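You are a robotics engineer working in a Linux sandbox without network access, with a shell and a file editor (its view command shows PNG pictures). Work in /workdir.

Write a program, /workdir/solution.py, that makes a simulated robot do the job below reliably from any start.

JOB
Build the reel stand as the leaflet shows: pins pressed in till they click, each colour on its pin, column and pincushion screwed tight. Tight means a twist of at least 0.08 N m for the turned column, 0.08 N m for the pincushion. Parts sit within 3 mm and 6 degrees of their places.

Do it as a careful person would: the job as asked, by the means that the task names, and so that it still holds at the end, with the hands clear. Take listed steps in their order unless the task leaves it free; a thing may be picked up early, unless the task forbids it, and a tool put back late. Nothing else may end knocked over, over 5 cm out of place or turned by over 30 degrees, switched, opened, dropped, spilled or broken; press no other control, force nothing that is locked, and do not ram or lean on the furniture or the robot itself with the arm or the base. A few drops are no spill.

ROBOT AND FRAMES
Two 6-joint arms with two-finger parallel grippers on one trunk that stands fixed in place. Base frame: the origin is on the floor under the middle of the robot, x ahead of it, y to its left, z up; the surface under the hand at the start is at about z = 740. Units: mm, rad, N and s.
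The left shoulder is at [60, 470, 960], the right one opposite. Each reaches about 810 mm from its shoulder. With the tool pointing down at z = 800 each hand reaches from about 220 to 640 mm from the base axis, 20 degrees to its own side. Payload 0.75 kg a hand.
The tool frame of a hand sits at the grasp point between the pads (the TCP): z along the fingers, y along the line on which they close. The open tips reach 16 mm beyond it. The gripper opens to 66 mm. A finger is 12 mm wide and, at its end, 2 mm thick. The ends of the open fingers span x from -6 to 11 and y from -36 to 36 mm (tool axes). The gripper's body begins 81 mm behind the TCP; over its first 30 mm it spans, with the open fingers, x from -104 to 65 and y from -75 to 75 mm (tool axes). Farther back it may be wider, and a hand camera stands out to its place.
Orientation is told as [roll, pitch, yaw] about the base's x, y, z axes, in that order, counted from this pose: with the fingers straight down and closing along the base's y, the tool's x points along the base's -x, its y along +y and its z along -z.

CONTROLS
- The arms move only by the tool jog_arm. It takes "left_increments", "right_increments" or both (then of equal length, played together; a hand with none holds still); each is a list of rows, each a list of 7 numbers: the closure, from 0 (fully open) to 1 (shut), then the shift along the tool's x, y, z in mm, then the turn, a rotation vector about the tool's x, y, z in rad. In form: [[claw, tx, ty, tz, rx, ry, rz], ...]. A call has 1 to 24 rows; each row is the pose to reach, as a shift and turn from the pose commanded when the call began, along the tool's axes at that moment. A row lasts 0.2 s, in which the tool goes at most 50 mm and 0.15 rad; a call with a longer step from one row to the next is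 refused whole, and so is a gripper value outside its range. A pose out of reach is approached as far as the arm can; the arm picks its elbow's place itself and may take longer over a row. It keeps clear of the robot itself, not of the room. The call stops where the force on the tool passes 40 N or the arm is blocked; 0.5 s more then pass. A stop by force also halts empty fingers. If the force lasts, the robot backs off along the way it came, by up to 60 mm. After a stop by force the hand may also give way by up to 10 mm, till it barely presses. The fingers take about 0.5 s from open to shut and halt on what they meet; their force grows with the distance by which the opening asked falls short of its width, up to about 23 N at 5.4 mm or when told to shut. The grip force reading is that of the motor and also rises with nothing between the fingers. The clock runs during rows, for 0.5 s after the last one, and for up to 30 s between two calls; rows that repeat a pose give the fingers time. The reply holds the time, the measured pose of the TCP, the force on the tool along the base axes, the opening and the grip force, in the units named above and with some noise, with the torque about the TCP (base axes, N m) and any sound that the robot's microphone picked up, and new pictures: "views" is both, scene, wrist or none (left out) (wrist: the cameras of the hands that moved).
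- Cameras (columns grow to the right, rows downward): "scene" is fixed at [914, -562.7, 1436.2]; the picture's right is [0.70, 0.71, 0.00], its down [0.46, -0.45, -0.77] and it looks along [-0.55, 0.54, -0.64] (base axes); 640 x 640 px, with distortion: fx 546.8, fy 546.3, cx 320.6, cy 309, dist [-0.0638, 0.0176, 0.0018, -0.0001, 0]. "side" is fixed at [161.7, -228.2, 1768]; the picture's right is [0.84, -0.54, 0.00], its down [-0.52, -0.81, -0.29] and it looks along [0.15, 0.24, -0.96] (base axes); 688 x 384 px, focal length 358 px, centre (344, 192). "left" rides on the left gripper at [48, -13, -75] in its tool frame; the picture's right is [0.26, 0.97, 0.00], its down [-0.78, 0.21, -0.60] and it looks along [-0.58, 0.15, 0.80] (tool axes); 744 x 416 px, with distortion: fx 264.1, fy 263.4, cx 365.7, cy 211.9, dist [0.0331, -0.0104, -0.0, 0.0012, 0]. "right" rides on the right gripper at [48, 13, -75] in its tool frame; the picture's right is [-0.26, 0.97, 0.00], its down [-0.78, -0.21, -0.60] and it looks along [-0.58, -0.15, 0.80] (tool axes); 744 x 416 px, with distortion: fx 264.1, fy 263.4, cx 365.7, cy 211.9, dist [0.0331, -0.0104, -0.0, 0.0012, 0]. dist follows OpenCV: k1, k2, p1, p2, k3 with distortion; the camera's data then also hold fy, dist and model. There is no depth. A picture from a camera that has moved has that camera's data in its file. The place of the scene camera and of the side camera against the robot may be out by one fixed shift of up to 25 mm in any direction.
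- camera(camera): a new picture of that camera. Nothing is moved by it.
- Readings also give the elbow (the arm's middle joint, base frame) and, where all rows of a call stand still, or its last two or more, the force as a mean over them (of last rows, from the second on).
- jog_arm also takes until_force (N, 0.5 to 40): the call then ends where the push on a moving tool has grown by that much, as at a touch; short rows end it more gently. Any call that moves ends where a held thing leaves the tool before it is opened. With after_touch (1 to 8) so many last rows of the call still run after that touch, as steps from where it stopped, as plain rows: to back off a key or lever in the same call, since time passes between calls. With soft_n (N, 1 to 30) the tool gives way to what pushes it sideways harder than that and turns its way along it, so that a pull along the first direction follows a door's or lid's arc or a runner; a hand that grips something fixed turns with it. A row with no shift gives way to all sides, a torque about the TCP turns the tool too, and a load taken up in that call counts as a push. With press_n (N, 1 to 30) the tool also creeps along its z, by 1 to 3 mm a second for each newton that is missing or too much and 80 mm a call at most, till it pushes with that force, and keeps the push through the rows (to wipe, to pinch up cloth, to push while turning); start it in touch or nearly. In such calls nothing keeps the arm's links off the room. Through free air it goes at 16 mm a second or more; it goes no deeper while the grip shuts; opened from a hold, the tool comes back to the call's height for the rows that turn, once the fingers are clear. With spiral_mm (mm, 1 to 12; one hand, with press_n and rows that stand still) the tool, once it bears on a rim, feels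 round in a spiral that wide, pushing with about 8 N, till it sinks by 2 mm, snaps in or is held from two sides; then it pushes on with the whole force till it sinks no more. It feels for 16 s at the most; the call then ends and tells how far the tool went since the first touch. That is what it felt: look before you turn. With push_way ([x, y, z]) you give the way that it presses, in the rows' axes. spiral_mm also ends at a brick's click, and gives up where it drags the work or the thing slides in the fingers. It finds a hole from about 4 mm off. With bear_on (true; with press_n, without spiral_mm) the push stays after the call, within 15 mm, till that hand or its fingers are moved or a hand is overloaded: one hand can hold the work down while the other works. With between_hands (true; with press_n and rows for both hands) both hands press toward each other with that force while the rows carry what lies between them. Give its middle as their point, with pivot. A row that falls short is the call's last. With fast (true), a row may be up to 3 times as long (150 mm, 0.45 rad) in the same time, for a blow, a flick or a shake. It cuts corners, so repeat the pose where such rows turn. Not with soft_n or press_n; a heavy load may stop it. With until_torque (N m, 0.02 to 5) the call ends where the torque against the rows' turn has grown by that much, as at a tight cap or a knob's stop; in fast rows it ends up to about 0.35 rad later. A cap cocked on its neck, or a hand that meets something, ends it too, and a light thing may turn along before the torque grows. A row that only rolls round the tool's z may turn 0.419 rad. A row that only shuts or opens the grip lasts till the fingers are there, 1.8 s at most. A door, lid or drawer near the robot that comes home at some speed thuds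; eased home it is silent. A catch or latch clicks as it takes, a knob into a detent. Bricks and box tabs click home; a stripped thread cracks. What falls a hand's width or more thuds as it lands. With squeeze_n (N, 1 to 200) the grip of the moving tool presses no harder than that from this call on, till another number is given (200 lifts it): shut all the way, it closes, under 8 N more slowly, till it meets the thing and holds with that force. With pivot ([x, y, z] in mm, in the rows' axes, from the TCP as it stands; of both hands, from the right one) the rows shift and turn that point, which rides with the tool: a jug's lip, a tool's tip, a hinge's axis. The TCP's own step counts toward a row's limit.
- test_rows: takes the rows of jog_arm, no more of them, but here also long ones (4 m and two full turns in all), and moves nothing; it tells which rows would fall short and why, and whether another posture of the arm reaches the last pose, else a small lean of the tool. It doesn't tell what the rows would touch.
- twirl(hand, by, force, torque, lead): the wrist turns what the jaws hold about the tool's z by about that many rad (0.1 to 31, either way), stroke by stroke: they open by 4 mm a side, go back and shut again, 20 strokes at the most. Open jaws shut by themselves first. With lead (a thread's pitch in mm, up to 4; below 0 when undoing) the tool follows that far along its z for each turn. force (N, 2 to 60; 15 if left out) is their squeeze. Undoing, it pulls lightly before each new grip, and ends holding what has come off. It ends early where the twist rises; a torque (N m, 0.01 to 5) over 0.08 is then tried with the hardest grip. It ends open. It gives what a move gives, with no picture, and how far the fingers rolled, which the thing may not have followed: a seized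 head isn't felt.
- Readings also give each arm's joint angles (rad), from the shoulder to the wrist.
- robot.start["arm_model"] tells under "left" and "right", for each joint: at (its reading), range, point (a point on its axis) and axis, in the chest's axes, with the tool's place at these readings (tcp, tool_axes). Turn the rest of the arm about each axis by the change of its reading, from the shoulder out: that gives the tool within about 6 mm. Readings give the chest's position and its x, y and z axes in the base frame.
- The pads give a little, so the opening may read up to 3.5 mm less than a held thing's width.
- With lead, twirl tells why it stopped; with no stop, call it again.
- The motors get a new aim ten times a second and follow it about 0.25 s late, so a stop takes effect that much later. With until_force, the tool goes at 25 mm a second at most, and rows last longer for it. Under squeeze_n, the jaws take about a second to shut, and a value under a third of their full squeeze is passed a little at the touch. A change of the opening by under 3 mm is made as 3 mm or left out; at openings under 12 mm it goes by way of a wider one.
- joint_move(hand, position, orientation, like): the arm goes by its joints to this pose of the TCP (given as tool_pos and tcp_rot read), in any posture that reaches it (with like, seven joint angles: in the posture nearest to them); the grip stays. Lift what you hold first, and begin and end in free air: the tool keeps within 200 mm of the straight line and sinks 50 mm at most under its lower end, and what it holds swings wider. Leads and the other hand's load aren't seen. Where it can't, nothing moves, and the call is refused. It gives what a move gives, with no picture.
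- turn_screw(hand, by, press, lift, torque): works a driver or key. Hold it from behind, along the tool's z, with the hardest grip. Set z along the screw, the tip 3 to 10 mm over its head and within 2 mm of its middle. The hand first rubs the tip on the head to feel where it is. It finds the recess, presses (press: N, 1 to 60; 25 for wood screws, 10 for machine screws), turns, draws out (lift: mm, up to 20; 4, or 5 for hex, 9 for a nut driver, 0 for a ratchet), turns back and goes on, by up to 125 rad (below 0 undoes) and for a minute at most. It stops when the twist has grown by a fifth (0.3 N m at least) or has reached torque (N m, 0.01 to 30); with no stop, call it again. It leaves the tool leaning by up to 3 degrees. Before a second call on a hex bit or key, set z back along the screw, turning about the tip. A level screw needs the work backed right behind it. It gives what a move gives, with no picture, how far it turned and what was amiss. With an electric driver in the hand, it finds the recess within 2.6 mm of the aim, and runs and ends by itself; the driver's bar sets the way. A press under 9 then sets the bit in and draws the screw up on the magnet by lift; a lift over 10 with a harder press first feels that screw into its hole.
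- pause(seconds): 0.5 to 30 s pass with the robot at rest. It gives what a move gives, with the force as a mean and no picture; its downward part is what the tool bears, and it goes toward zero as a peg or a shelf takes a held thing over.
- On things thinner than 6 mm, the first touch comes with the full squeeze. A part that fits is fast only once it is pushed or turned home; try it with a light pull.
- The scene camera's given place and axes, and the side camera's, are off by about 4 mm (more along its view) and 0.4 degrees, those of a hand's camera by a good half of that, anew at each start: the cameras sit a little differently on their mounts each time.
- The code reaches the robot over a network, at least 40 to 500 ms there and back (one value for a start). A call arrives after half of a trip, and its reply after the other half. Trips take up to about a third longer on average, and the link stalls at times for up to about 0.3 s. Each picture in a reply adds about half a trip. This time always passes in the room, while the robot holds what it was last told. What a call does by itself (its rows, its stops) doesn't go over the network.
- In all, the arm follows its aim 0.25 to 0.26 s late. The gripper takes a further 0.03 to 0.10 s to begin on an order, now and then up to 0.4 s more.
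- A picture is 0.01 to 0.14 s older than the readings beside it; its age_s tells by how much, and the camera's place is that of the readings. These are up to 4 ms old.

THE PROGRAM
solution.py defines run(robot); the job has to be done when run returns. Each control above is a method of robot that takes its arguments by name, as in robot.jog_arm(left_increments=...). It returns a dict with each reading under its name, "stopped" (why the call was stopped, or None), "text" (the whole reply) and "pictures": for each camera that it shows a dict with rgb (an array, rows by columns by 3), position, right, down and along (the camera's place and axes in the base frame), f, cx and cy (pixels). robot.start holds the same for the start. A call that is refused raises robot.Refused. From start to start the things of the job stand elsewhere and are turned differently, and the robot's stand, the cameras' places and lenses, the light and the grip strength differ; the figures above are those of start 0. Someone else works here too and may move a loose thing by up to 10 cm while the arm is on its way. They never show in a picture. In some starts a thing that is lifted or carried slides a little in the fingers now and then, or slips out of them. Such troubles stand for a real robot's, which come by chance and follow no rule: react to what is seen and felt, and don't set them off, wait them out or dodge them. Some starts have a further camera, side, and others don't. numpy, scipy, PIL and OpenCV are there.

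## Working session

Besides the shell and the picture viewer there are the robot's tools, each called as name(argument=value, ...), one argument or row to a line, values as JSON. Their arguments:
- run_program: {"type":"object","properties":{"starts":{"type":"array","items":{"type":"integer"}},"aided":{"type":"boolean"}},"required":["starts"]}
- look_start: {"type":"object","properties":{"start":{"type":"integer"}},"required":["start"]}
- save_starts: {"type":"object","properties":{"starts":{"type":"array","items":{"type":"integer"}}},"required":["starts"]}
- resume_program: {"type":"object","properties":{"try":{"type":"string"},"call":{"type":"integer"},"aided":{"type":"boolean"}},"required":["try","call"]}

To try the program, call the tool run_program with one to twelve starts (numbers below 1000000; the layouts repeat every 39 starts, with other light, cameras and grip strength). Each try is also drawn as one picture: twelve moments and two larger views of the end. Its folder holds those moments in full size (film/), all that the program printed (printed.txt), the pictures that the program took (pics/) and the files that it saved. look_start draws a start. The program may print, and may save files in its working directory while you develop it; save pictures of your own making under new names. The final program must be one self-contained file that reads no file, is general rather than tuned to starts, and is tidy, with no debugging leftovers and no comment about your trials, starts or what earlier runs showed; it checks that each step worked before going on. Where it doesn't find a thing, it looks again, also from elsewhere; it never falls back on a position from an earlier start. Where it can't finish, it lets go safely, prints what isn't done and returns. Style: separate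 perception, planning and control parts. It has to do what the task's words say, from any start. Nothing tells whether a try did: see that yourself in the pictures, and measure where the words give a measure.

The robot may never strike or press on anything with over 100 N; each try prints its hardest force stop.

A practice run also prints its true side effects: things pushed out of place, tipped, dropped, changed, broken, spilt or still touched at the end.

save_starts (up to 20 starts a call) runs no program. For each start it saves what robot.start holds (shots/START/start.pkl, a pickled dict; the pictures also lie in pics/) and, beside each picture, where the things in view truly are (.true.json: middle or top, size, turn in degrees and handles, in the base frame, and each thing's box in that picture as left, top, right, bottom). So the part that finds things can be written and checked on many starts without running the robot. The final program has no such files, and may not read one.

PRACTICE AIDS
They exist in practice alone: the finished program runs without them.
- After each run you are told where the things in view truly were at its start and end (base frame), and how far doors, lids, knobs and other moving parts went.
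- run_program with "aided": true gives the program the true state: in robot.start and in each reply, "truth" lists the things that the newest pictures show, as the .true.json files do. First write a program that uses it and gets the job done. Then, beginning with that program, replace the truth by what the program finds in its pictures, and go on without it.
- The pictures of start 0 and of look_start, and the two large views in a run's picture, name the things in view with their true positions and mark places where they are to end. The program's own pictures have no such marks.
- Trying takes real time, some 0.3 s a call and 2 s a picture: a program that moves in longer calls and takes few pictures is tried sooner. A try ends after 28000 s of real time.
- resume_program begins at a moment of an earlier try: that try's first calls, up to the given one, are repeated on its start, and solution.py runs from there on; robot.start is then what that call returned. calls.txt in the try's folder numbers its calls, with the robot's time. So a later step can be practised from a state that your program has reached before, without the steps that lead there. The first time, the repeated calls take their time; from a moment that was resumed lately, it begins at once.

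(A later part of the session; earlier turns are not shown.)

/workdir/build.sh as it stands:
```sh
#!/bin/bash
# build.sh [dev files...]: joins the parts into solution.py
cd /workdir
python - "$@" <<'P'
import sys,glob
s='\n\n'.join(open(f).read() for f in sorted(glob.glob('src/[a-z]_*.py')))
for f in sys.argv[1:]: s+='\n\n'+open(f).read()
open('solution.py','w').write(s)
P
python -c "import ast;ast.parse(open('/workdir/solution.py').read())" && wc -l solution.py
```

```bash
cd /workdir; sed -n 395,662p src/c_perception.py
```

```text
    def predict(self, q):
        """The camera's pose and its covariance."""
        kept = np.ones(21)
        kept[15:] = 0 if self.last is None else .9 * np.exp(-norm(q - self.last) / .6)
        self.x, self.last = self.x * kept, q
        self.cov = self.cov * np.outer(kept, kept) + np.diag(np.r_[self.LASTING ** 2 * 1e-5,
                                                                   self.LOCAL ** 2 * (1 - kept[15:] ** 2)])
        camera, H = self._camera(q)
        return camera, H @ self.cov @ H.T

    def correct(self, q, camera, camera_cov):
        """Takes in the camera's pose as fitted under the predicted covariance."""
        start = self.x
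        for _ in range(3):
            expected, H = self._camera(q)
            S = H @ self.cov @ H.T
            gain = np.linalg.solve(S, H @ self.cov).T
            self.x = start + gain @ (twist_between(expected, camera) + H @ (self.x - start))
        self.cov = self.cov - .95 * gain @ (S - camera_cov) @ gain.T


def likeness(picture, others, part, slack=0.):
    """How much better the picture is explained with the part than without: in pixels, and as a share
    of the most that could be expected. The part may first slide by up to slack mm to where that is
    most. None where it is mostly out of sight."""
    uv, scale = picture.project(carry(part.T, part.skin)), norm(part.middle - picture.eye) / picture.f
    if picture.shows(uv).mean() < .35:
        return None
    step = max(1., np.ptp(uv, axis=0).max() / 40)
    n, rim = int(slack / scale / step), 5
    uv = picture.grid(step, uv.min(0) - (n + rim) * step, uv.max(0) + (n + rim + 1) * step)
    (_, who, with_part), (_, behind, without) = picture.render(others + [part], uv), picture.render(others, uv)
    shown, seen, without = picture.shows(uv), hue(picture.sample(uv)), hue(without)
    covered, middle = np.uint8(who == len(others)), np.pad(np.ones(np.subtract(who.shape, 2 * n), bool), n)
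    inside = np.nonzero(covered & middle)
    around = np.nonzero((cv2.dilate(covered, np.ones((9, 9))) > cv2.dilate(covered, np.ones((5, 5)))) & middle)
    if shown[inside].sum() < 12:
        return None
    offsets = np.unique(np.linspace(-n, n, 13).round().astype(int))
    slides, with_part = np.array(list(itertools.product(offsets, offsets))), hue(with_part[inside])
    k = inside[0] + slides[:, 1:], inside[1] + slides[:, :1]
    unexplained = np.where(behind < 0, COLOUR_CAP / 2, colour_gap(seen, without))
    gains = ((unexplained[k] - colour_gap(seen[k], with_part)) * shown[k]).sum(1)
    best = gains.argmax()
    ray = picture.rays(picture.project(part.middle) + slides[best] * step)
    if n and ray[2] < -.3:
        part.T = shift(*(picture.eye + ray * (part.middle - picture.eye)[2] / ray[2] - part.middle)) @ part.T
    most = (np.maximum(colour_gap(without[k][best], with_part), .08) * shown[k][best]).sum()
    k = around[0] + slides[best, 1], around[1] + slides[best, 0]
    spilt = (colour_gap(seen[k], np.median(with_part, axis=0)) < unexplained[k] - .05) & shown[k]
    alone = np.clip(1.6 - 2.2 * spilt.sum() / max(shown[k].sum(), 1), 0, 1)
    return alone * gains[best] * step ** 2 / COLOUR_CAP, alone * gains[best] / max(most, 1.)


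def colour_match(part, picture, others):
    """At every other pixel: the models' depth, and how much more it looks like the part than like them."""
    seen, (depth, behind, known) = hue(picture.rgb[::2, ::2]), picture.render(others, picture.grid(2))
    lathe, known = part.solids[0], np.float32(hue(known))
    areas = norm(lathe.steps) * (lathe.profile[:-1, 0] + lathe.profile[1:, 0]) * (1.2 + lathe.normals[:, 1])
    paint = hue(.9 * np.array(max(lathe.colours, key=lambda colour: areas[(lathe.colours == colour).all(1)].sum())))
    unexplained = np.where(behind < 0, COLOUR_CAP / 2, colour_gap(seen, known))
    if part.shiny:
        paint = known * (.35, .35, 0) + np.maximum(seen, known) * (0, 0, 1)
        unexplained *= 2 * (norm(cv2.morphologyEx(known, cv2.MORPH_GRADIENT, np.ones((3, 3)))) < .1) * (behind == 0)
    match = np.clip(unexplained - (1 + part.shiny) * colour_gap(seen, paint), 0, COLOUR_CAP)
    return np.float32(np.minimum(depth, 1e4)), np.float32(match)


def colour_spots(part, pictures, others, count):
    """The places on the table that stand out by the part's main colour, as (score, spot), the best first.
    A shiny part stands out only by what looks upward."""
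    standing = [part.height - 1] if part.shiny else np.array([.25, .5, .75]) * min(part.height, 80)
    layers = [standing] + ([[part.radius + 2]] if part.can_lie else [])
    radius = 6. if part.shiny else max(part.radius, 5)
    floor = plane(np.arange(-270, 260, 2), np.arange(-600, 600, 2), 0)
    floor[..., 2] = floor_at(floor)
    x, y = np.mgrid[-45:46, -45:46] * 2
    ring = np.abs(np.hypot(x, y) - 1.3 * radius - 16) < 5
    rings = [ring & (a * x + b * y > np.abs(b * x + a * y)) for a, b in ((1, 0), (-1, 0), (0, 1), (0, -1))]
    kernels = [np.hypot(x, y) < .85 * radius] + (rings if part.shiny else [ring])
    disc, *rings = (np.float32(kernel / kernel.sum()) for kernel in kernels)
    total, weights = np.zeros((2, len(layers)) + floor.shape[:2])
    for picture in pictures:
        depth, match = colour_match(part, picture, others)
        for i, heights in enumerate(layers):
            gain = shown = 0
            for height in heights:
                uv, far = picture.project(floor + UP * height), norm(floor + UP * height - picture.eye)
                free = picture.shows(uv) & (picture.sample(uv).max(2) > 30) & (picture.sample(uv / 2, depth) > far - 15)
                share = np.float32(free) / len(heights)
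                gain, shown = gain + picture.sample(uv / 2, match) * share / COLOUR_CAP, shown + share
            weight = cv2.filter2D(shown, -1, disc) ** 2 * picture.f / far
            around = np.max([cv2.filter2D(gain, -1, ring) for ring in rings], axis=0)
            total[i] += weight * (cv2.filter2D(gain, -1, disc) - 2 * around)
            weights[i] += weight
    off_mat = np.maximum(np.maximum(MAT_X[0] - floor[..., 0], floor[..., 0] - MAT_X[1]), abs(floor[..., 1]) - MAT_Y[1])
    score, spots = (total / (weights + .6)).max(0) * np.interp(off_mat, (35, 70), (1, .5)), []
    for other in others:
        if isinstance(other, Part):
            score[norm((floor - other.middle)[..., :2]) < other.radius + radius] = 0
    while len(spots) < count and score.max() > .04:
        spots.append((score.max(), floor.reshape(-1, 3)[score.argmax()] * (1, 1, 0)))
        score[norm((floor - spots[-1][1])[..., :2]) < radius + 15] = 0
    return spots


def resting_poses(part, spot):
    """The ways in which the part could rest with its middle over spot, as (pose, covariance)."""
    floor, half = float(floor_at(spot)), UP * part.height / 2
    edges = [(spot[0] - MAT_X[0], (-1, 0, 0)), (MAT_X[1] - spot[0], (1, 0, 0)),
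             (spot[1] - MAT_Y[0], (0, -1, 0)), (MAT_Y[1] - spot[1], (0, 1, 0))]
    inside, outward = min(edges)
    near_edge = abs(inside) < part.radius + 10
    stands = [(EYE, level, spread((5, 5, .3), (.004, .004, .3))) for level in
              ((0., -MAT_THICKNESS) if near_edge else (floor,))]
    if near_edge:
        lean = np.arctan(1.3 * MAT_THICKNESS / (2 * part.radius))
        stands.append((rot(np.cross(UP, outward) * lean), part.radius * np.sin(lean) - MAT_THICKNESS,
                       spread((5, 5, 1.5), (.1, .1, .3), pivot=half)))
    for R, level, cov in stands:
        yield pose(R, spot * (1, 1, 0) - R @ half * (1, 1, 0) + UP * level), cov
    if part.can_lie:
        for yaw in np.arange(0, np.pi if part.two_way else 2 * np.pi, np.pi / 8):
            R = rot(UP * yaw) @ rot((0, np.pi / 2, 0))
            cov = spread((5, 5, .4), (.01, .04, .25), rot(UP * yaw), R @ half)
            yield pose(R, spot * (1, 1, 0) - R @ half + UP * (floor + part.radius)), cov


def misfit(part):
    """How far the part is from resting on the mat or the table, in mm."""
    skin = carry(part.T, part.skin)
    sunk, afloat = (floor_at(skin, -2) - skin[:, 2]).max(), (skin[:, 2] - floor_at(skin, 2)).min()
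    overhanging = part.T[2, 2] > .998 and part.T[2, 3] > floor_at(part.middle, 2) + 3
    return max(sunk, afloat, 6. * overhanging)


def best_turn(picture, part, others):
    """A keyed part's pose, turned about its axis to where the picture shows its pegs: their colours tell
    where they stand, and their outlines which is which."""
    start, bare, scores = part.T, Body(part.name, part.solids[:1], part.T), 0
    turns = np.array([start @ spin(angle) for angle in np.radians(np.arange(0, 360, 2))])
    for peg in part.solids[1:]:
        axis = peg.at + np.outer(np.linspace(peg.profile[0, 1] + 3, peg.profile[-1, 1] - 1, 8), UP)
        points = axis @ turns[:, :3, :3].transpose(0, 2, 1) + turns[:, None, :3, 3]
        uv = picture.project(points)
        depth, _, behind = picture.render(others + [bare], uv)
        seen, shown = hue(picture.sample(uv)), picture.shows(uv) & (depth > norm(points - picture.eye) - 2)
        scores += ((colour_gap(seen, hue(behind)) - colour_gap(seen, hue(.85 * peg.colours[0]))) * shown).sum(1)
    trials = []
    for i in (scores.argmax() + np.arange(4) * len(turns) // 4) % len(turns):
        part.T = turns[i]
        result = fit(picture, others + [part], free={part: spread(.1, (.001, .001, .05))}, wanted=[part], reaches=(3,))
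        trials.append(((result.qualities[part] - .35) * result.counts[part] + 5 * scores[i], part.T))
    part.T = start
    return max(trials, key=lambda trial: trial[0])[1]


def settle(part, picture, others, spot, witnesses=()):
    """The resting pose near spot that explains the picture best, and further pictures too, as
    (share, pose, covariance)."""
    near = [body for body in others if not isinstance(body, Part) or norm(body.middle - spot) < 160]

    def fitted(picture, T, cov, reaches):
        part.T = T
        return fit(picture, near + [part], free={part: cov}, wanted=[part], reaches=reaches).qualities[part], part.T

    def refined(T, cov):
        if part.keyed:
            fitted(picture, T, cov, (12, 6))
            T = best_turn(picture, part, near)
        quality, T = fitted(picture, T, cov, (6, 4, 2.5))
        pixels, share = likeness(picture, near, part) or (0, 0)
        odds = np.exp(-(misfit(part) / 6) ** 2) * (1 if T[2, 2] > .7 else .8)
        votes = [quality, quality] + [fitted(other, T, spread(2, .03), (3,))[0] for other in witnesses]
        return odds * max(pixels, 0) ** .5 * (.1 + np.mean(votes)), (share + quality) / 2, T, cov

    ranked = []
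    for part.T, cov in resting_poses(part, spot):
        seen = likeness(picture, near, part, 14)
        if seen:
            ranked.append((seen[0] + 1e6 * (part.T[2, 2] > .7), part.T, cov))
    results = [refined(T, cov) for _, T, cov in sorted(ranked, key=lambda entry: -entry[0])[:7]]
    if part.shiny:
        results += [refined(part.flipped(T), cov) for _, _, T, cov in results if T[2, 2] < .7]
    return max(results, key=lambda result: result[0])[1:] if results else (0., None, None)


def brass_share(picture, pin, others):
    """How much of a pin's length in sight looks like brass, which mirrors anything but blue; else None."""
    points = carry(pin.T, np.outer(np.linspace(.3, .95, 14) * pin.height, UP))
    shown = picture.open_to(points, others)
    return (hue(picture.sample(picture.project(points)[None])[0])[shown, 1] < -.35).mean() if shown.sum() > 3 else None


def support(picture, part, others):
    """How well the picture's colours bear a part out at its pose, up to 1; None if it is out of sight.
    On the stand a shiny part mirrors the wood round it, so there its outline counts as well."""
    if part.slim:
        share = brass_share(picture, part, others)
        return share and .8 * share
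    T, outline = part.T, 0
    if part.shiny and T[2, 3] > BOSS_TOP:
        play = spread((.5, .5, .2), .01)
        outline = fit(picture, others + [part], free={part: play}, wanted=[part], reaches=(3,)).qualities[part] - .1
        part.T = T
    seen = picture.open_to(carry(T, part.skin[::5]), others).mean() > .6 and likeness(picture, others, part, 7)
    part.T = T
    return np.clip(seen[1] + outline, -.3, .8) if seen else None


def agreement(part, pictures, others):
    """How well the pictures that show its place bear the part out there, as a mean share."""
    total, weights = 0., .3
    for picture in pictures:
        share, weight = support(picture, part, others), np.sqrt(picture.f / norm(part.middle - picture.eye))
        if share is not None:
            total, weights = total + weight * share, weights + weight
    return total / weights


def clearest(pictures, part, spot, others):
    """The picture that shows a part at this spot best, and up to two more that show it well."""
    around = spot + np.array([(a, b, c) for a in (-1, 1) for b in (-1, 1) for c in (0, 1)]) * part.radius
    clarity = {p: p.open_to(around, others).mean() ** 3 * p.f / norm(spot - p.eye) for p in pictures}
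    ranked = sorted(pictures, key=clarity.get, reverse=True)
    return ranked[:1] + [picture for picture in ranked[1:3] if clarity[picture] > .3]


def search(part, pictures, others, count=3):
    """Looks for a loose part anywhere in the pictures; gives the share and the pose at the best place."""
    best = (0., None)
    for score, spot in colour_spots(part, pictures, others, count):
        picture, *witnesses = clearest(pictures, part, spot, others)
        share, part.T, _ = settle(part, picture, others, spot, witnesses)
        if part.T is not None:
            share = (share + agreement(part, pictures, others) + 2 * score) / 4
            best = max(best, (share, part.T), key=lambda result: result[0])
        if best[0] > .36:
            break
    return best


def refit(picture, bodies, part, guesses, margin):
    """Moves the part to the best of the guesses, given as (pose, covariance), if that fits the picture's
    edges better than its present pose by the margin; tells whether it did."""
    def trial(T, cov, reaches):
        part.T = T
        result = fit(picture, bodies, free={part: cov}, wanted=[part], reaches=reaches)
        return result.qualities[part], result.counts[part], part.T

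    start = part.T
    quality, count, _ = trial(start, spread((.1, .1, .3), .003), (2.5,))
    trials = [trial(T, cov, (4, 2.5)) for T, cov in guesses]
    best, T = max(((q * min(1, n / (.6 * count + 1)), T) for q, n, T in trials), key=lambda result: result[0])
    part.T = T if best > quality + margin else start
    return best > quality + margin


def track_load(picture, bodies, load, touched):
    """Moves a held part to where the picture shows it, if it has clearly slid down in the fingers. What a
    shiny part mirrors is easily taken for its edges, so it takes more to tell."""
    pad, across = carry(picture.fingers.T, PAD), picture.fingers.T[:3, 1]
    down = unit(across * across[2] - UP)
    play = spread((.1, .1, 1.5), .003, np.c_[np.cross(across, down), across, down], pad - load.T[:3, 3])
    guesses = [(shift(*slide * down) @ load.T, play) for slide in np.arange(-3, load.height - load.grip_height + 12, 3)]
    refit(picture, bodies + [picture.fingers], load, guesses, .22 if load.shiny else .18 if touched else .12)
```

```bash
cd /workdir && ./build.sh && python dev/names.py && wc -l solution.py && ls runs | tail -20
```

```text
2408 solution.py
unused ['run']
unused methods/attrs []
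unknown attrs ['BASE_PLAY', 'CELL', 'LASTING', 'LOCAL', 'TIER_PLAY', 'arc', 'arm', 'seen_at']
long lines []
2408 solution.py
038_start304
038_start310
038_start318
038_start321
038_start327
038_start328
039_start334
039_start335
039_start336
039_start337
039_start338
039_start339
039_start340
039_start341
039_start342
039_start343
039_start344
039_start345
040_start343
041_start345
```

```bash
cd /workdir && cat src/f_job.py
```

```text
# ====================================================================================== THE JOB

TRIES_AT_A_HOLE, TRIES_AT_A_STEP = 8, 8
TIGHT = .17                     # N m: the twist that is asked for, on top of the joints' own friction
SCREW_GRIP = 700.               # N mm: squeeze times width, so that the pads slip before a thread strips
ANY_SQUEEZE = 200.
SLIP_PER_SQUEEZE = .67          # how hard a held pin can be pushed, for each newton of the grip
NOTCH = 2.5                     # the opening at which a pin's top does not pass between the fingertips
RUBS = (6, 2, 2), (6, 1.5, 3.5)     # N: down, ahead and across, to coax a pin into its hole


class Handler:
    """Finds, picks up and puts down the parts.

    places tells where those sit that are not simply loose, and done holds the names of the finished steps.
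    """

    def __init__(self, robot):
        self.robot, self.scene = robot, Scene()
        self.places, self.brought, self.done = {}, set(), set()
        self.arms, self.busy, self.fixed_camera, self.pictures, self.eyes = [], None, None, [], []
        self.lay_out()

    def lay_out(self):
        """The pins' holders, and the places that the leaflet gives the pins and the other parts."""
        scene, base, tier = self.scene, self.scene.base, self.scene.tier
        self.holders = [Place(scene.board, shift(*at), HOLDER_TOP, 1.1) for at in HOLDERS]
        self.sockets = {colour: Place(base, shift(*socket_at(corner), PIN_SEAT), BOSS_TOP - PIN_SEAT, 1.,
                                      name=f'pin for the {colour} reel') for colour, corner in LARGE_REELS.items()}
        rod, pin_top = scene.column.height - SHOULDER_OF_COLUMN, PIN_SEAT + scene.pins[0].height
        self.goals = {
            scene.column: Place(base, shift(z=COLUMN_SEAT), STUD_TOP - COLUMN_SEAT, 1.2, screwed=True),
            tier: Place(base, shift(z=TIER_SEAT), rod, 1.5),
            scene.thimble: Place(tier, shift(*peg_at(THIMBLE_CORNER), TIER_TOP + 1), WOODEN_PEG_TOP - TIER_TOP, 2.),
            scene.cushion: Place(base, shift(z=TIER_SEAT + HUB_TOP), rod - HUB_TOP, 1.5, screwed=True)}
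        for colour, corner in LARGE_REELS.items():
            seat = shift(*socket_at(corner), BOSS_TOP)
            self.goals[scene.reels[colour]] = Place(base, seat, pin_top - BOSS_TOP, 1.5, slides=3.2, hover=7.)
        for colour, corner in SMALL_REELS.items():
            seat = shift(*peg_at(corner), TIER_TOP)
            self.goals[scene.reels[colour]] = Place(tier, seat, BRASS_PEG_TOP - TIER_TOP, 1.3, slides=7.5)

    # ----- keeping track

    def empty_holes(self):
        return [place for place in [*self.holders, *self.sockets.values()] if place not in self.places.values()]

    def note_in(self, part, place):
        self.places[part] = place
        if place.holder is not self.scene.board:
            self.scene.holders[part] = place.holder

    def note_out(self, part):
        self.scene.holders.pop(part, None)
        self.done.discard(part.name)
        if part in self.places:
            self.done.discard(self.places.pop(part).name)

    def lose(self, part):
        part.hint, part.T = part.T, None
        self.note_out(part)

    def hear(self, sound, where):
        """A socket takes its pin with a snap and lets go of it with a pop."""
        socket = min(self.sockets.values(), key=lambda socket: norm(socket.T[:3, 3] - where))
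        if sound == 'pop':
            self.done.discard(socket.name)
        else:
            self.done.add(socket.name)

    # ----- moving about

    def obstacles(self, *but):
        missing = [part for part in self.scene.parts if part.T is None and part.hint is not None]
        return np.vstack([surface(self.scene.known(*but))] + [carry(part.hint, part.skin) for part in missing])

    def travel(self, arm, q, opening=None, look=True):
        """Takes the arm to a posture, once the other one is out of the way."""
        if self.busy is not arm:
            self.park()
        self.busy = arm
        if not np.isfinite(q).all():
            raise Trouble(f'the {arm.name} arm cannot reach there')
        load = arm.load and envelope(arm.load, arm.in_hand)
        corners = plan_path(arm, q, max(arm.opening, opening or 0), self.obstacles(arm.load), load)
        if opening is not None:
            arm.claw = 1 - opening / FULL_OPENING
        arm.travel(corners, look)

    def travel_to(self, arm, tool, opening=None):
        self.travel(arm, arm.calibration.joints(tool), opening)

    def park(self):
        if self.busy:
            self.travel(self.busy, self.busy.parked, look=False)
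        self.busy = None

    # ----- finding the parts

    def overview(self):
        return Picture(self.robot.camera(camera='scene')['pictures']['scene'])

    def find_stand(self):
        """Finds the mat with the stand's base, measures the hand cameras' mounts and parks the arms."""
        picture = self.overview()
        board, quality = find_board(picture, self.scene.known())
        if quality < .25:
            raise Trouble('the mat is not to be made out')
        self.fixed_camera = picture.T
        self.arms = self.arms or [Arm(self.robot, name, board, self.hear) for name in ('left', 'right')]
        for arm in self.arms:
            picture = Picture(self.robot.start['pictures'][arm.name])
            arm.calibration.mount, _ = measure_mount(picture, arm.calibration.mount, arm.opening)
            arm.set_posture(arm.parked)

    def view(self, target, distance, arms=None, avoid=()):
        """Takes a picture of the target with the hand that does it most easily."""
        plans = [(*plan_view(arm, np.array(target, float), distance, self.obstacles(), avoid), arm)
                 for arm in arms or self.arms]
        cost, q, arm = min(plans, key=lambda plan: plan[0] + .7 * (plan[2] is not self.busy))
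        if np.isfinite(cost):
            self.travel(arm, q, FULL_OPENING)
            self.pictures.append(self.scene.see(arm)[0])

    def survey(self):
        """Looks all over the mat with the fixed camera and with both hands, from new places each time."""
        self.park()
        self.pictures = [self.overview()]
        self.pictures[0].T = self.fixed_camera
        self.pictures[0].balance(self.scene.known())
        for arm in self.arms:
            for x, y, distance in ((-40, 60, 290), (-130, 130, 250), (-130, 310, 250), (20, 260, 270)):
                self.view((x, -arm.side * y, 0), distance, [arm], self.eyes)
        self.eyes = [picture.eye for picture in self.pictures]

    def seats(self, part):
        """The places made for a missing part that it may be in by now, or stuck on."""
        if part.slim or part not in self.brought:
            return self.empty_holes() if part.slim else []
        goal = self.goals[part]
        return [goal] + [goal.stuck_at(T) for T in askew(goal.T, goal.entry) if goal.slides]

    def find(self, part):
        """Searches the pictures at hand for a missing part: in the places made for it, then all over."""
        others, options = self.scene.known(part), []
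        for seat in self.seats(part):
            part.T = seat.T
            options.append((agreement(part, self.pictures, others), seat))
        share, seat = max(options, key=lambda option: option[0], default=(0, None))
        if share > .27:
            part.T = seat.T
            self.note_in(part, seat)
        else:
            share, T = search(part, self.pictures, others)
            part.T, part.hint = T if share > .29 else None, T if share > .12 else part.hint

    def look_round(self, part):
        """Looks for a missing part from several sides of where it is suspected."""
        spot, self.pictures = carry(part.hint, UP * part.height / 2) * (1, 1, .5), []
        for distance in (270, 220, 300):
            if part.T is None:
                self.view(spot, distance, avoid=[picture.eye for picture in self.pictures])
                if len(self.pictures) > 1:
                    self.find(part)

    def locate(self, part):
        """Makes sure that it is known where the part is."""
        if part.T is None and part.hint is not None:
            self.look_round(part)
        if part.T is None:
            self.survey()
            self.find(part)
        if part.T is None:
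            raise Trouble(f'the {part.name} is nowhere to be seen')

    def find_parts(self):
        """Finds the leaflet's easel and as many parts as can be seen; the others are looked for in their turn."""
        self.survey()
        self.scene.easel.T = find_easel(self.pictures)
        for part in self.scene.parts:
            if part.T is None:
                self.find(part)
        for part in self.scene.parts:
            if part.T is None and part.hint is not None:
                self.look_round(part)

    def sight(self, arm, part, cov=None):
        """Measures a part in the hand's newest picture, which it gives. The part is lost if it is not
        where it should be. A pin in a hole can only stand upright there."""
        if part.slim and part in self.places:
            picture, edges_agree = self.scene.see(arm)[0], False
            part.T = self.places[part].T
        else:
            picture, result = self.scene.see(arm, {part: part.cov + spread(.3, .005) if cov is None else cov})
            edges_agree = result.counts[part] < 8 or result.qualities[part] > .25
        share = None if edges_agree else support(picture, part, self.scene.known(part))
        if share is not None and share < .2:
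            self.lose(part)
            raise Trouble(f'the {part.name} is not where it was')
        return picture

    # ----- picking up

    def reach_for(self, part, hop, tolerance):
        """Brings the hand up to the part and measures it; tells whether it lies as was planned for, with
        its turn within the tolerance."""
        self.travel_to(hop.arm, hop.pick @ shift(z=-BACK_OFF), opening_for(part))
        if part in self.places:
            self.sight(hop.arm, part, spread(.3, (.02, .02, .01)) if abs(part.T[2, 2]) > .99 else spread(1.5, .12))
            return True
        picture, others, expected = self.scene.see(hop.arm)[0], self.scene.known(part), part.T
        spot = part.middle * (1, 1, 0)
        witnesses = clearest(self.pictures, part, spot, others) if part.shiny else []
        share, part.T, cov = settle(part, picture, others, spot, witnesses)
        if share < (.12 if part.slim else .27):
            part.T = expected
            self.lose(part)
            raise Trouble(f'the {part.name} is not where it was')
        self.sight(hop.arm, part, cov)
        change = twist_between(hop.seen_at, nearest_equal(part, part.T, hop.seen_at))
        return norm(change[:3]) < 12 and norm(change[3:]) < tolerance

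    @staticmethod
    def close_in(arm, tool_for, measure, tolerance=(1.5, 1., 1.5)):
        """Brings the open fingers round a part. tool_for() gives the pose for that as now believed, and
        measure() takes in a new picture."""
        for _ in range(4):
            tool = tool_for()
            if (np.abs(carry(inv(arm.tool) @ tool, PAD) - PAD) < tolerance).all():
                break
            arm.approach(tool, -14 * tool[:3, 2], look=True)
            measure()

    @staticmethod
    def grips(arm, part):
        return max(part.grip_width - 7, 2.5) < arm.opening < part.grip_width + 3

    def measure_grip(self, arm, part, reference):
        """The pose in the hand of a part that the fingers have just centred between them."""
        if part.slim:
            self.scene.see(arm)
        held = inv(arm.tool) @ nearest_equal(part, part.T, reference)
        middle = carry(held, UP * part.grip_height) * (1, 0, 1)
        held = pose(aligned(held, unit(held[:3, 2] * (1, 0, 1)))[:3, :3], middle) @ shift(z=-part.grip_height)
        if part.slim:
            return held
        part.T, across = arm.tool @ held, unit(arm.tool[:3, 1] * (1, 1, 0))
        play = spread((.6, .4, .15), (.01, .008, .01), np.c_[np.cross(across, UP), across, UP])
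        return inv(self.scene.see(arm, {part: play})[0].fingers.T) @ part.T

    def pick(self, part, hop):
        arm, grip, place = hop.arm, inv(hop.seen_at) @ hop.pick, self.places.get(part)
        self.close_in(arm, lambda: off_the_floor(nearest_equal(part, part.T, hop.seen_at) @ grip, opening_for(part)),
                      partial(self.sight, arm, part))
        arm.hold(0., look=True, squeeze_n=ANY_SQUEEZE)
        if not self.grips(arm, part):
            self.lose(part)
            raise Trouble(f'the fingers missed the {part.name}')
        self.note_out(part)
        arm.in_hand = self.measure_grip(arm, part, hop.seen_at)
        arm.load, arm.wanted = part, arm.q
        arm.glide(shift(z=place.entry + 3 if place else 6) @ arm.tool, pace=4)
        arm.glide(shift(z=36) @ arm.wanted_tool, look=True)
        self.see_load(arm, touched=place is not None)

    # ----- putting down

    def see_load(self, arm, touched=False):
        """Takes in the hand's newest picture, and how the load now sits in the fingers."""
        if not self.grips(arm, arm.load):
            raise Trouble(f'the {arm.load.name} slipped out')
        picture, _ = self.scene.see(arm)
        if arm.load.slim:
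            track_pin(picture, arm.load, touched)
        else:
            track_load(picture, self.scene.known(), arm.load, touched)
        arm.in_hand = inv(picture.fingers.T) @ arm.load.T

    @staticmethod
    def miss(arm, place):
        """How far the load's underside is from its seat."""
        return (arm.tool @ arm.in_hand)[:3, 3] - place.T[:3, 3]

    @staticmethod
    def tool_over(hold, place, offset):
        """The tool pose, turned as in the hold, that has the load's underside at this offset from its entry."""
        underside = (hold.tool @ hold.arm.in_hand)[:3, 3]
        return shift(*place.T[:3, 3] + UP * place.entry + offset - underside) @ hold.tool

    def plan_put(self, arm, place):
        return Station(arm.load, place, [arm], self.obstacles(arm.load), .3, arm.in_hand).check().best()

    def line_up(self, hold, place, offset):
        """Brings the load to just over its place, aside by the offset."""
        for k in range(5):
            hold.arm.approach(self.tool_over(hold, place, offset + place.hover * UP), 13 * UP, look=k == 0)
            if k == 0:
                self.see_load(hold.arm)
            if norm((self.miss(hold.arm, place) - offset)[:2]) < .55 * place.capture ** .7 * max(1, k - 1):
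                break

    def sink(self, arm, place):
        """Lowers the load till something bears it, or till it can slide down the rest of the way; gives
        how far from its seat it then is. A little rubbing stops only a pin, and only before it has entered."""
        while True:
            before = self.miss(arm, place)
            free_run = 4 < before[2] < place.entry - 4.5 and not place.screwed and arm.lag < 2
            step = np.clip(before[2] - 2.5, 3, 9) if free_run else 3
< truncated lines 309-376 >
...(part))
        arm.glide(arm.wanted_tool @ shift(z=-BACK_OFF), look=True)

    def relays(self, part, also_lying):
        """The places where a part can wait for another grip."""
        holes = self.empty_holes() if part.slim else []
        return free_spots(part, self.scene.board, self.obstacles(part), also_lying) + holes

    def plan(self, part, goal):
        start = self.places.get(part, Place(self.scene.board, part.T))
        relays = [place for place in self.relays(part, abs(part.T[2, 2]) < .5) if place is not goal]
        planner = partial(plan_hop, part, start, goal, relays, self.arms, self.obstacles(part))
        hop = planner(leeway=0.)
        return hop if np.isfinite(hop.cost) else planner(leeway=.2)

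    def bring(self, part, goal):
        """Takes the part to the goal, by as many hops as it needs, and leaves the fingers shut on it."""
        for count in range(7):
            hop = self.plan(part, goal)
            if not np.isfinite(hop.cost):
                self.lose(part)
                raise Trouble(f'no grip brings the {part.name} to its place')
            if self.reach_for(part, hop, .25 + .05 * count):
                self.pick(part, hop)
                hold = self.put(hop.arm, hop.place)
                self.hand_over(hop.arm, hop.place)
                if hop.place is goal:
                    return hold
                self.withdraw(hop.arm, part)
        raise Trouble(f'the {part.name} does not get to its place')

    def recover(self):
        """After trouble: gets the hand free and empty."""
        arm = self.busy
        part = arm.load
        if part and not self.grips(arm, part):
            part.T, arm.load = arm.tool @ arm.in_hand, None
            self.lose(part)
        if not arm.load:
            arm.relax(min(arm.opening + 2 * FINGER_GAP, FULL_OPENING) if arm.claw > .9 else None)
            arm.retreat(-BACK_OFF * arm.tool[:3, 2])
            return
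        arm.retreat(50 * UP)
        relays = sorted(self.relays(part, part.can_lie), key=lambda place: norm(place.T[:3, 3] - arm.tool[:3, 3]))
        for place in sorted(relays, key=lambda place: place.T[2, 2] < .5):
            if np.isfinite(self.plan_put(arm, place).cost):
                self.put(arm, place)
                self.hand_over(arm, place)
                self.withdraw(arm, part)
                return
        self.set_down()

    def set_down(self):
        """The last resort: lowers the load where it is till something bears it, and lets go."""
        arm = self.busy
        while not arm.lower(6):
            pass
        part, arm.load = arm.load, None
        part.T = arm.tool @ arm.in_hand
        self.lose(part)
        self.withdraw(arm, part)


class Builder(Handler):
    """Does the leaflet's steps and checks each of them."""
    tier_tolerance = .03

    @property
    def retrying(self):
        return any(arm.troubled for arm in self.arms)

    def set_in(self, part, goal):
        """Puts a part in its place, lets go and looks whether it sits there."""
        self.locate(part)
        if self.places.get(part) is goal:
            return
        arm = self.bring(part, goal).arm
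        if goal.slides:
            arm.hold(opening_for(part))
        self.withdraw(arm, part)
        picture, _ = self.scene.see(arm)
        if not part.slim and is_perched(picture, self.scene.known(), part, goal.entry):
            self.note_in(part, goal.stuck_at(part.T))
            raise Trouble(f'the {part.name} has not gone down')
        self.sight(arm, part, spread((.2, .2, .5), (.005, .005, .02)))

    def come_over(self, pin, covers, opening, sideways):
        """Brings a hand over a pin, or what sticks out of its covers, and looks at it. Gives the arm, and
        a function for its tool pose with the fingertips at a height over the upright pin's top."""
        socket = self.places[pin]
        hold = plan_press(carry(socket.T, UP * pin.height), self.arms, self.obstacles(pin, *covers), opening, sideways)

        def over(height):
            return pose(hold.tool[:3, :3], carry(socket.T, UP * (pin.height + height))) @ shift(*-FINGERTIPS)

        self.travel_to(hold.arm, over(HEADROOM), opening)
        picture = self.scene.see(hold.arm)[0] if covers else self.sight(hold.arm, pin)
        if not covers and self.retrying:
            find_lean(picture, self.scene.known() + [picture.fingers], pin)
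        return hold.arm, over

    def push_down(self, arm, socket, most):
        """Pushes harder and harder till the socket clicks; tells whether the hand kept its footing."""
        for force in np.arange(10, most, 3):
            if socket.name not in self.done and arm.lag > -3.5:
                arm.push(-UP * force)
        return arm.lag > -3.5

    def push_in_grip(self, pin, socket, covers):
        """Takes a pin near its top, sets it upright, and pushes it down as hard as the grip allows."""
        arm, over = self.come_over(pin, covers, opening_for(pin), sideways=False)
        lean, along = carry(pin.T - socket.T, UP * pin.height), np.cross(arm.tool[:3, 1], UP)
        pin.T = socket.T
        self.close_in(arm, partial(over, -3 if covers else -12), partial(self.scene.see, arm))
        arm.hold(0., squeeze_n=ANY_SQUEEZE)
        if self.grips(arm, pin):
            arm.wanted = arm.calibration.joints(shift(*-.8 * along * (along @ lean)) @ arm.tool)
            self.push_down(arm, socket, SLIP_PER_SQUEEZE * arm.squeeze)
        arm.relax(opening_for(pin))
        arm.glide(over(HEADROOM))

    def push_on_top(self, pin, socket, covers):
        """Presses a pin down with the fingertips; tells whether it bore the whole push without a click. They
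        are parted a little and lean only sideways, so that the pin's top lodges between them."""
        arm, over = self.come_over(pin, covers, NOTCH, sideways=True)

        def gap():
            return (arm.tool - over(0))[:3, 3]

        for _ in range(6):
            arm.approach(over(4), 13 * UP)
            if norm(gap()[:2]) < 1:
                while not arm.lower(3, expected=gap()[2] < 2) and gap()[2] > -4:
                    pass
                if abs(gap() @ arm.tool[:3, 1]) < 1.8 and gap()[2] > -4:
                    break
        arm.wanted = arm.q
        bore_it = gap()[2] > -4 and self.push_down(arm, socket, 30) and socket.name not in self.done
        arm.relax(opening_for(pin))
        arm.glide(over(HEADROOM))
        return bore_it

    def fit_pin(self, colour):
        """Sets a pin in the socket for this colour and presses it home, also anew under its reel."""
        socket, reel = self.sockets[colour], self.scene.reels[colour]
        for pin in self.scene.pins:
            self.locate(pin)
        if socket in self.empty_holes():
            spare = [pin for pin in self.scene.pins if self.places.get(pin) not in self.sockets.values()]
            self.set_in(min(spare, key=lambda pin: self.plan(pin, socket).cost), socket)
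        pin, covers = next(pin for pin, place in self.places.items() if place is socket), [reel] * (reel in self.places)
        if socket.name not in self.done:
            self.push_in_grip(pin, socket, covers)
        firm = socket.name not in self.done and self.push_on_top(pin, socket, covers)
        if socket.name not in self.done and not (covers and firm and self.retrying):
            raise Trouble('the pin did not click')

    @staticmethod
    def stroke(arm, axis, arc):
        """Turns what the fingers hold clockwise, by arc or till it resists; gives how far that was."""
        start, arm.wanted, pieces = arm.tool, arm.q, int(arc / .8) + 1
        for piece in range(pieces):
            angles = (piece + eased(9)) * arc / pieces
            arm.follow(arm.around(axis, start, -angles, -1 - THREAD_PITCH * angles / (2 * np.pi)))
            if arm.twist > TIGHT:
                break
        return angles[-1]

    def take_hold(self, part, screwed=False):
        """Brings a hand up to a part on the stand's axis, to turn it there; gives the hold and the grip."""
        now = Place(self.scene.base, inv(self.scene.base.T) @ part.T, screwed=screwed)
        hold = Station(part, now, self.arms, self.obstacles(part)).check().best()
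        if not np.isfinite(hold.cost):
            raise Trouble(f'no hand can turn the {part.name}')
        self.travel_to(hold.arm, hold.tool @ shift(z=-BACK_OFF), opening_for(part))
        return hold, inv(now.T) @ hold.tool

    def grip_to_turn(self, arm, part, tool_for, measure):
        self.close_in(arm, tool_for, measure, (2.5, 2, 3))
        arm.hold(0., look=part.keyed, squeeze_n=SCREW_GRIP / part.grip_width)
        if not self.grips(arm, part):
            raise Trouble(f'the fingers missed the {part.name}')

    def screw_on(self, part, goal):
        """Sets a part on its thread and turns it, stroke by stroke, till it is down and tight."""
        self.locate(part)
        if self.places.get(part) is not goal:
            hold = self.bring(part, goal)
            self.stroke(hold.arm, goal.T[:3, 3], hold.arc)
            part.T = shift(z=THREAD_LENGTH) @ goal.T
            self.withdraw(hold.arm, part)

        def note_height(change=0.):
            part.T = shift(z=np.clip((part.T - goal.T)[2, 3] + change, 0, THREAD_LENGTH + 1)) @ goal.T

        def measure(play=.4):
            self.sight(arm, part, spread((.1, .1, play), .002))
            note_height()

        note_height()
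        (_, arm, _, arc), grip = self.take_hold(part, screwed=True)
        measure(1.)
        turned = tight = 0
        while tight < 2 and turned < 2 * np.pi * (THREAD_LENGTH + 1.5) / THREAD_PITCH:
            self.grip_to_turn(arm, part, lambda: part.T @ grip, measure)
            angle = self.stroke(arm, goal.T[:3, 3], arc)
            turned, resists = turned + angle, arm.twist > TIGHT
            note_height(0 if resists else -THREAD_PITCH * angle / (2 * np.pi))
            arm.relax(opening_for(part))
            angles = angle * (eased(int(angle / .11) + 4) - 1)
            arm.follow(arm.around(goal.T[:3, 3], part.T @ grip, angles, 0 * angles), look=True)
            measure()
            tight = tight + 1 if resists and (part.T - goal.T)[2, 3] < 2 else 0
        self.withdraw(arm, part)
        if tight < 2:
            raise Trouble(f'the {part.name} does not get tight')

    def square_tier(self):
        """Turns the tier on the column till its pegs stand as the leaflet shows, making up for what the
        last turn fell short by. The more tries that takes, the more of the allowed error is put up with."""
        scene, tier, shortfall = self.scene, self.scene.tier, 0.
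        for _ in range(4):
            if abs(scene.tier_turn) < self.tier_tolerance:
                return
            self.tier_tolerance = min(self.tier_tolerance + .005, .07)
            (_, arm, _, _), grip = self.take_hold(tier)
            scene.see(arm)
            self.grip_to_turn(arm, tier, lambda: tier.T @ grip, partial(scene.see, arm))
            scene.see(arm)
            start, arm.wanted, angles = arm.tool, arm.q, eased(7) * np.clip(-scene.tier_turn - shortfall, -.5, .5)
            arm.follow(arm.around(tier.T[:3, 3], start, angles, 0 * angles))
            scene.turn_tier(scene.tier_turn + twist_between(start, arm.tool)[5])
            self.withdraw(arm, tier)
            scene.see(arm)
            shortfall = shortfall + .8 * scene.tier_turn if abs(scene.tier_turn) < .15 else 0.
        if abs(scene.tier_turn) > self.tier_tolerance:
            raise Trouble('the upper tier does not stay at its turn')

    def inspect(self, parts):
        """Looks at the stand from several sides, to see that these parts still sit in their places."""
        self.pictures = []
        for _ in range(3):
            self.view(np.mean([part.middle for part in parts], axis=0), 240,
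                      avoid=[picture.eye for picture in self.pictures])
        for part in parts:
            shares = [support(picture, part, self.scene.known(part)) for picture in self.pictures]
            if np.mean([share for share in shares if share is not None] or [1]) < (.1 if part.shiny else .23):
                self.lose(part)
                raise Trouble(f'the {part.name} has left its place')

    def steps(self):
        """What there is to do, by name and in the leaflet's order; of like steps, the farthest come first."""
        scene, goals = self.scene, self.goals
        large, small = (sorted(plan, key=lambda colour: (-plan[colour][0], plan[colour][1]))
                        for plan in (LARGE_REELS, SMALL_REELS))
        lower, upper = [scene.reels[colour] for colour in large], [scene.reels[c] for c in small] + [scene.thimble]

        def fitting(*parts):
            return {part.name: partial(self.screw_on if goals[part].screwed else self.set_in, part, goals[part])
                    for part in parts}

        return {'finding the stand': self.find_stand, 'finding the parts': self.find_parts,
                **{self.sockets[colour].name: partial(self.fit_pin, colour) for colour in large},
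                **fitting(scene.column, *lower), 'check of the large reels': partial(self.inspect, lower),
                **fitting(scene.tier), 'turn of the bare tier': self.square_tier,
                **fitting(*upper), 'check of the loaded tier': partial(self.inspect, upper),
                'turn of the loaded tier': self.square_tier,
                **fitting(scene.cushion), 'check of the whole': partial(self.inspect, lower + upper)}

    def undone(self):
        return [name for name in self.steps() if name not in self.done]

    def attempt(self, name, step, troubled):
        """Does a step, after trouble with the hand freed first; tells whether it worked."""
        try:
            if troubled and self.busy:
                self.recover()
            step()
        except (Trouble, ValueError) as trouble:
            print(f'{name}: {trouble}')
            if self.busy:
                self.busy.troubled.append(self.busy.q)
            return False
        self.done.add(name)
        for arm in self.arms:
            arm.troubled = []
        return True

    def build(self):
        """Always takes the first step that is not done, till none is left or one keeps failing. Then
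        takes the hands away."""
        tries, worked = Counter(), True
        while self.undone() and tries[self.undone()[0]] < TRIES_AT_A_STEP:
            name = self.undone()[0]
            tries[name] += 1
            worked = self.attempt(name, self.steps()[name], not worked)
        for _ in range(3):
            worked = self.attempt('taking the hands away', self.park, not worked)
            if worked:
                return
        if self.busy.load:
            self.attempt('letting go', self.set_down, False)


def run(robot):
    builder = Builder(robot)
    builder.build()
    print('Not done: ' + ', '.join(builder.undone()) if builder.undone() else 'The reel stand is built.')
```

```bash
cd /workdir && (time python dev/mock.py 3 pop) 2>&1 | tail -12; sed -n 305,380p src/f_job.py
```

```text
pin for the blue reel: the pin did not click
pin for the blue reel: the pin did not click
pin for the blue reel: the pin did not click
pin for the blue reel: the pin did not click
pin for the blue reel: the pin did not click
pin for the blue reel: the pin did not click
UNDONE ['pin for the blue reel', 'green reel', 'yellow reel', 'red reel', 'check of the large reels', 'upper tier', 'turn of the bare tier', 'orange reel', 'purple reel', 'pink reel', 'thimble', 'check of the loaded tier', 'turn of the loaded tier', 'pincushion', 'check of the whole'] events left []
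{'pin 1': [-45.0, -45.0, 16.0], 'pin 2': [-45.0, 45.0, 16.0], 'pin 3': [45.0, -45.0, 16.0], 'pin 4': [45.0, 45.0, 16.0], 'upper tier': [-131.0, -323.0, 0.0], 'pincushion': [-117.0, 27.0, 0.0], 'column': [0.0, 0.0, 16.0], 'red reel': [-92.0, 364.0, 0.0], 'yellow reel': [-118.0, 269.0, 0.0], 'green reel': [-3.0, 154.0, 0.0], 'blue reel': [45.0, -45.0, 25.0], 'pink reel': [-58.0, -206.0, 0.0], 'purple reel': [-220.0, -313.0, -6.0], 'orange reel': [-242.0, -62.0, 5.0], 'thimble': [-178.0, 110.0, 0.0]}

real	1m21.456s
user	1m19.178s
sys	0m2.127s
        while True:
            before = self.miss(arm, place)
            free_run = 4 < before[2] < place.entry - 4.5 and not place.screwed and arm.lag < 2
            step = np.clip(before[2] - 2.5, 3, 9) if free_run else 3
            if place.slides:
                step = np.clip(before[2] - place.entry + place.depth, 1.5, 3)
            borne = arm.lower(step, expected=before[2] < 1.5)
            height = self.miss(arm, place)[2]
            rubs = arm.lag < 5.5 and height > place.inside and (height < place.entry - 2 or not arm.load.slim)
            if borne and not rubs or height < (place.inside if place.slides else -8):
                return np.r_[before[:2], height]

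    def coax(self, hold, place, miss):
        """Rubs a pin's tip round on the rim of its hole. If it drops in, lets the hole set it upright and
        lowers it the rest of the way; gives how far from its seat it then is."""
        arm, to_pads = hold.arm, shift(z=hold.arm.load.grip_height)
        arm.wanted = arm.q
        for forces in RUBS:
            arm.rub(*forces)
            now = self.miss(arm, place)
            if now[2] < miss[2] - 1.2 and norm(now[:2]) < 7:
                arm.in_hand = aligned(arm.in_hand @ to_pads, hold.tool[2, :3]) @ inv(to_pads)
                arm.wanted = arm.q
                arm.glide(self.tool_over(hold, place, UP * (now[2] - 1 - place.entry)), pace=2.5)
                return self.sink(arm, place)
            if norm(now[:2]) > 3.5:
                break
        return miss

    def come_to(self, hold, place):
        self.travel_to(hold.arm, shift(z=place.depth + HEADROOM) @ hold.tool)
        self.see_load(hold.arm)
        return hold

    def put(self, arm, place):
        """Brings the load to its place and feels it into it; gives how it is then held. If a pin sways
        on the way, the hand makes up for that where it can."""
        hold, groping, drift = self.plan_put(arm, place), Groping(place.capture), np.zeros(3)
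        if not np.isfinite(hold.cost):
            raise Trouble(f'the {arm.load.name} cannot be put there as it is held')
        self.come_to(hold, place)
        if place is self.goals.get(arm.load):
            self.brought.add(arm.load)
        for _ in range(TRIES_AT_A_HOLE):
            offset, peg = groping.next, arm.load.slim and place.entry > 0
            self.line_up(hold, place, offset - drift)
            end = miss = self.sink(arm, place)
            if peg and place.inside < miss[2] < place.entry + 4:
                end = self.coax(hold, place, miss)
            if (-4 if peg else -np.inf) < end[2] < place.inside and norm((end - offset)[:2]) < 4.5:
                return hold
            groping.failed_at(miss)
            drift, arm.wanted = drift + .5 * np.clip(miss - offset, -2, 2) * (1, 1, 0), arm.q
            arm.glide(shift(z=place.entry + HEADROOM - self.miss(arm, place)[2]) @ arm.tool, look=True, pace=6)
            self.see_load(arm, touched=True)
            if (hold.tool @ arm.in_hand)[:3, 2] @ place.T[:3, 2] < np.cos(.06):
                better = self.plan_put(arm, place)
                hold = self.come_to(better, place) if np.isfinite(better.cost) else hold
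        raise Trouble(f'the {arm.load.name} does not go in')

    def hand_over(self, arm, place):
        """Notes that the load now belongs to its place, whatever the fingers do."""
        part, arm.load = arm.load, None
        part.T = arm.tool @ arm.in_hand
        if place.entry:
            part.T = nearest_equal(part, place.T, part.T)
            self.note_in(part, place)

    @staticmethod
    def withdraw(arm, part):
        """Lets go of the part and backs away from it."""
        arm.relax(opening_for(part))
        arm.glide(arm.wanted_tool @ shift(z=-BACK_OFF), look=True)

    def relays(self, part, also_lying):
        """The places where a part can wait for another grip."""
```

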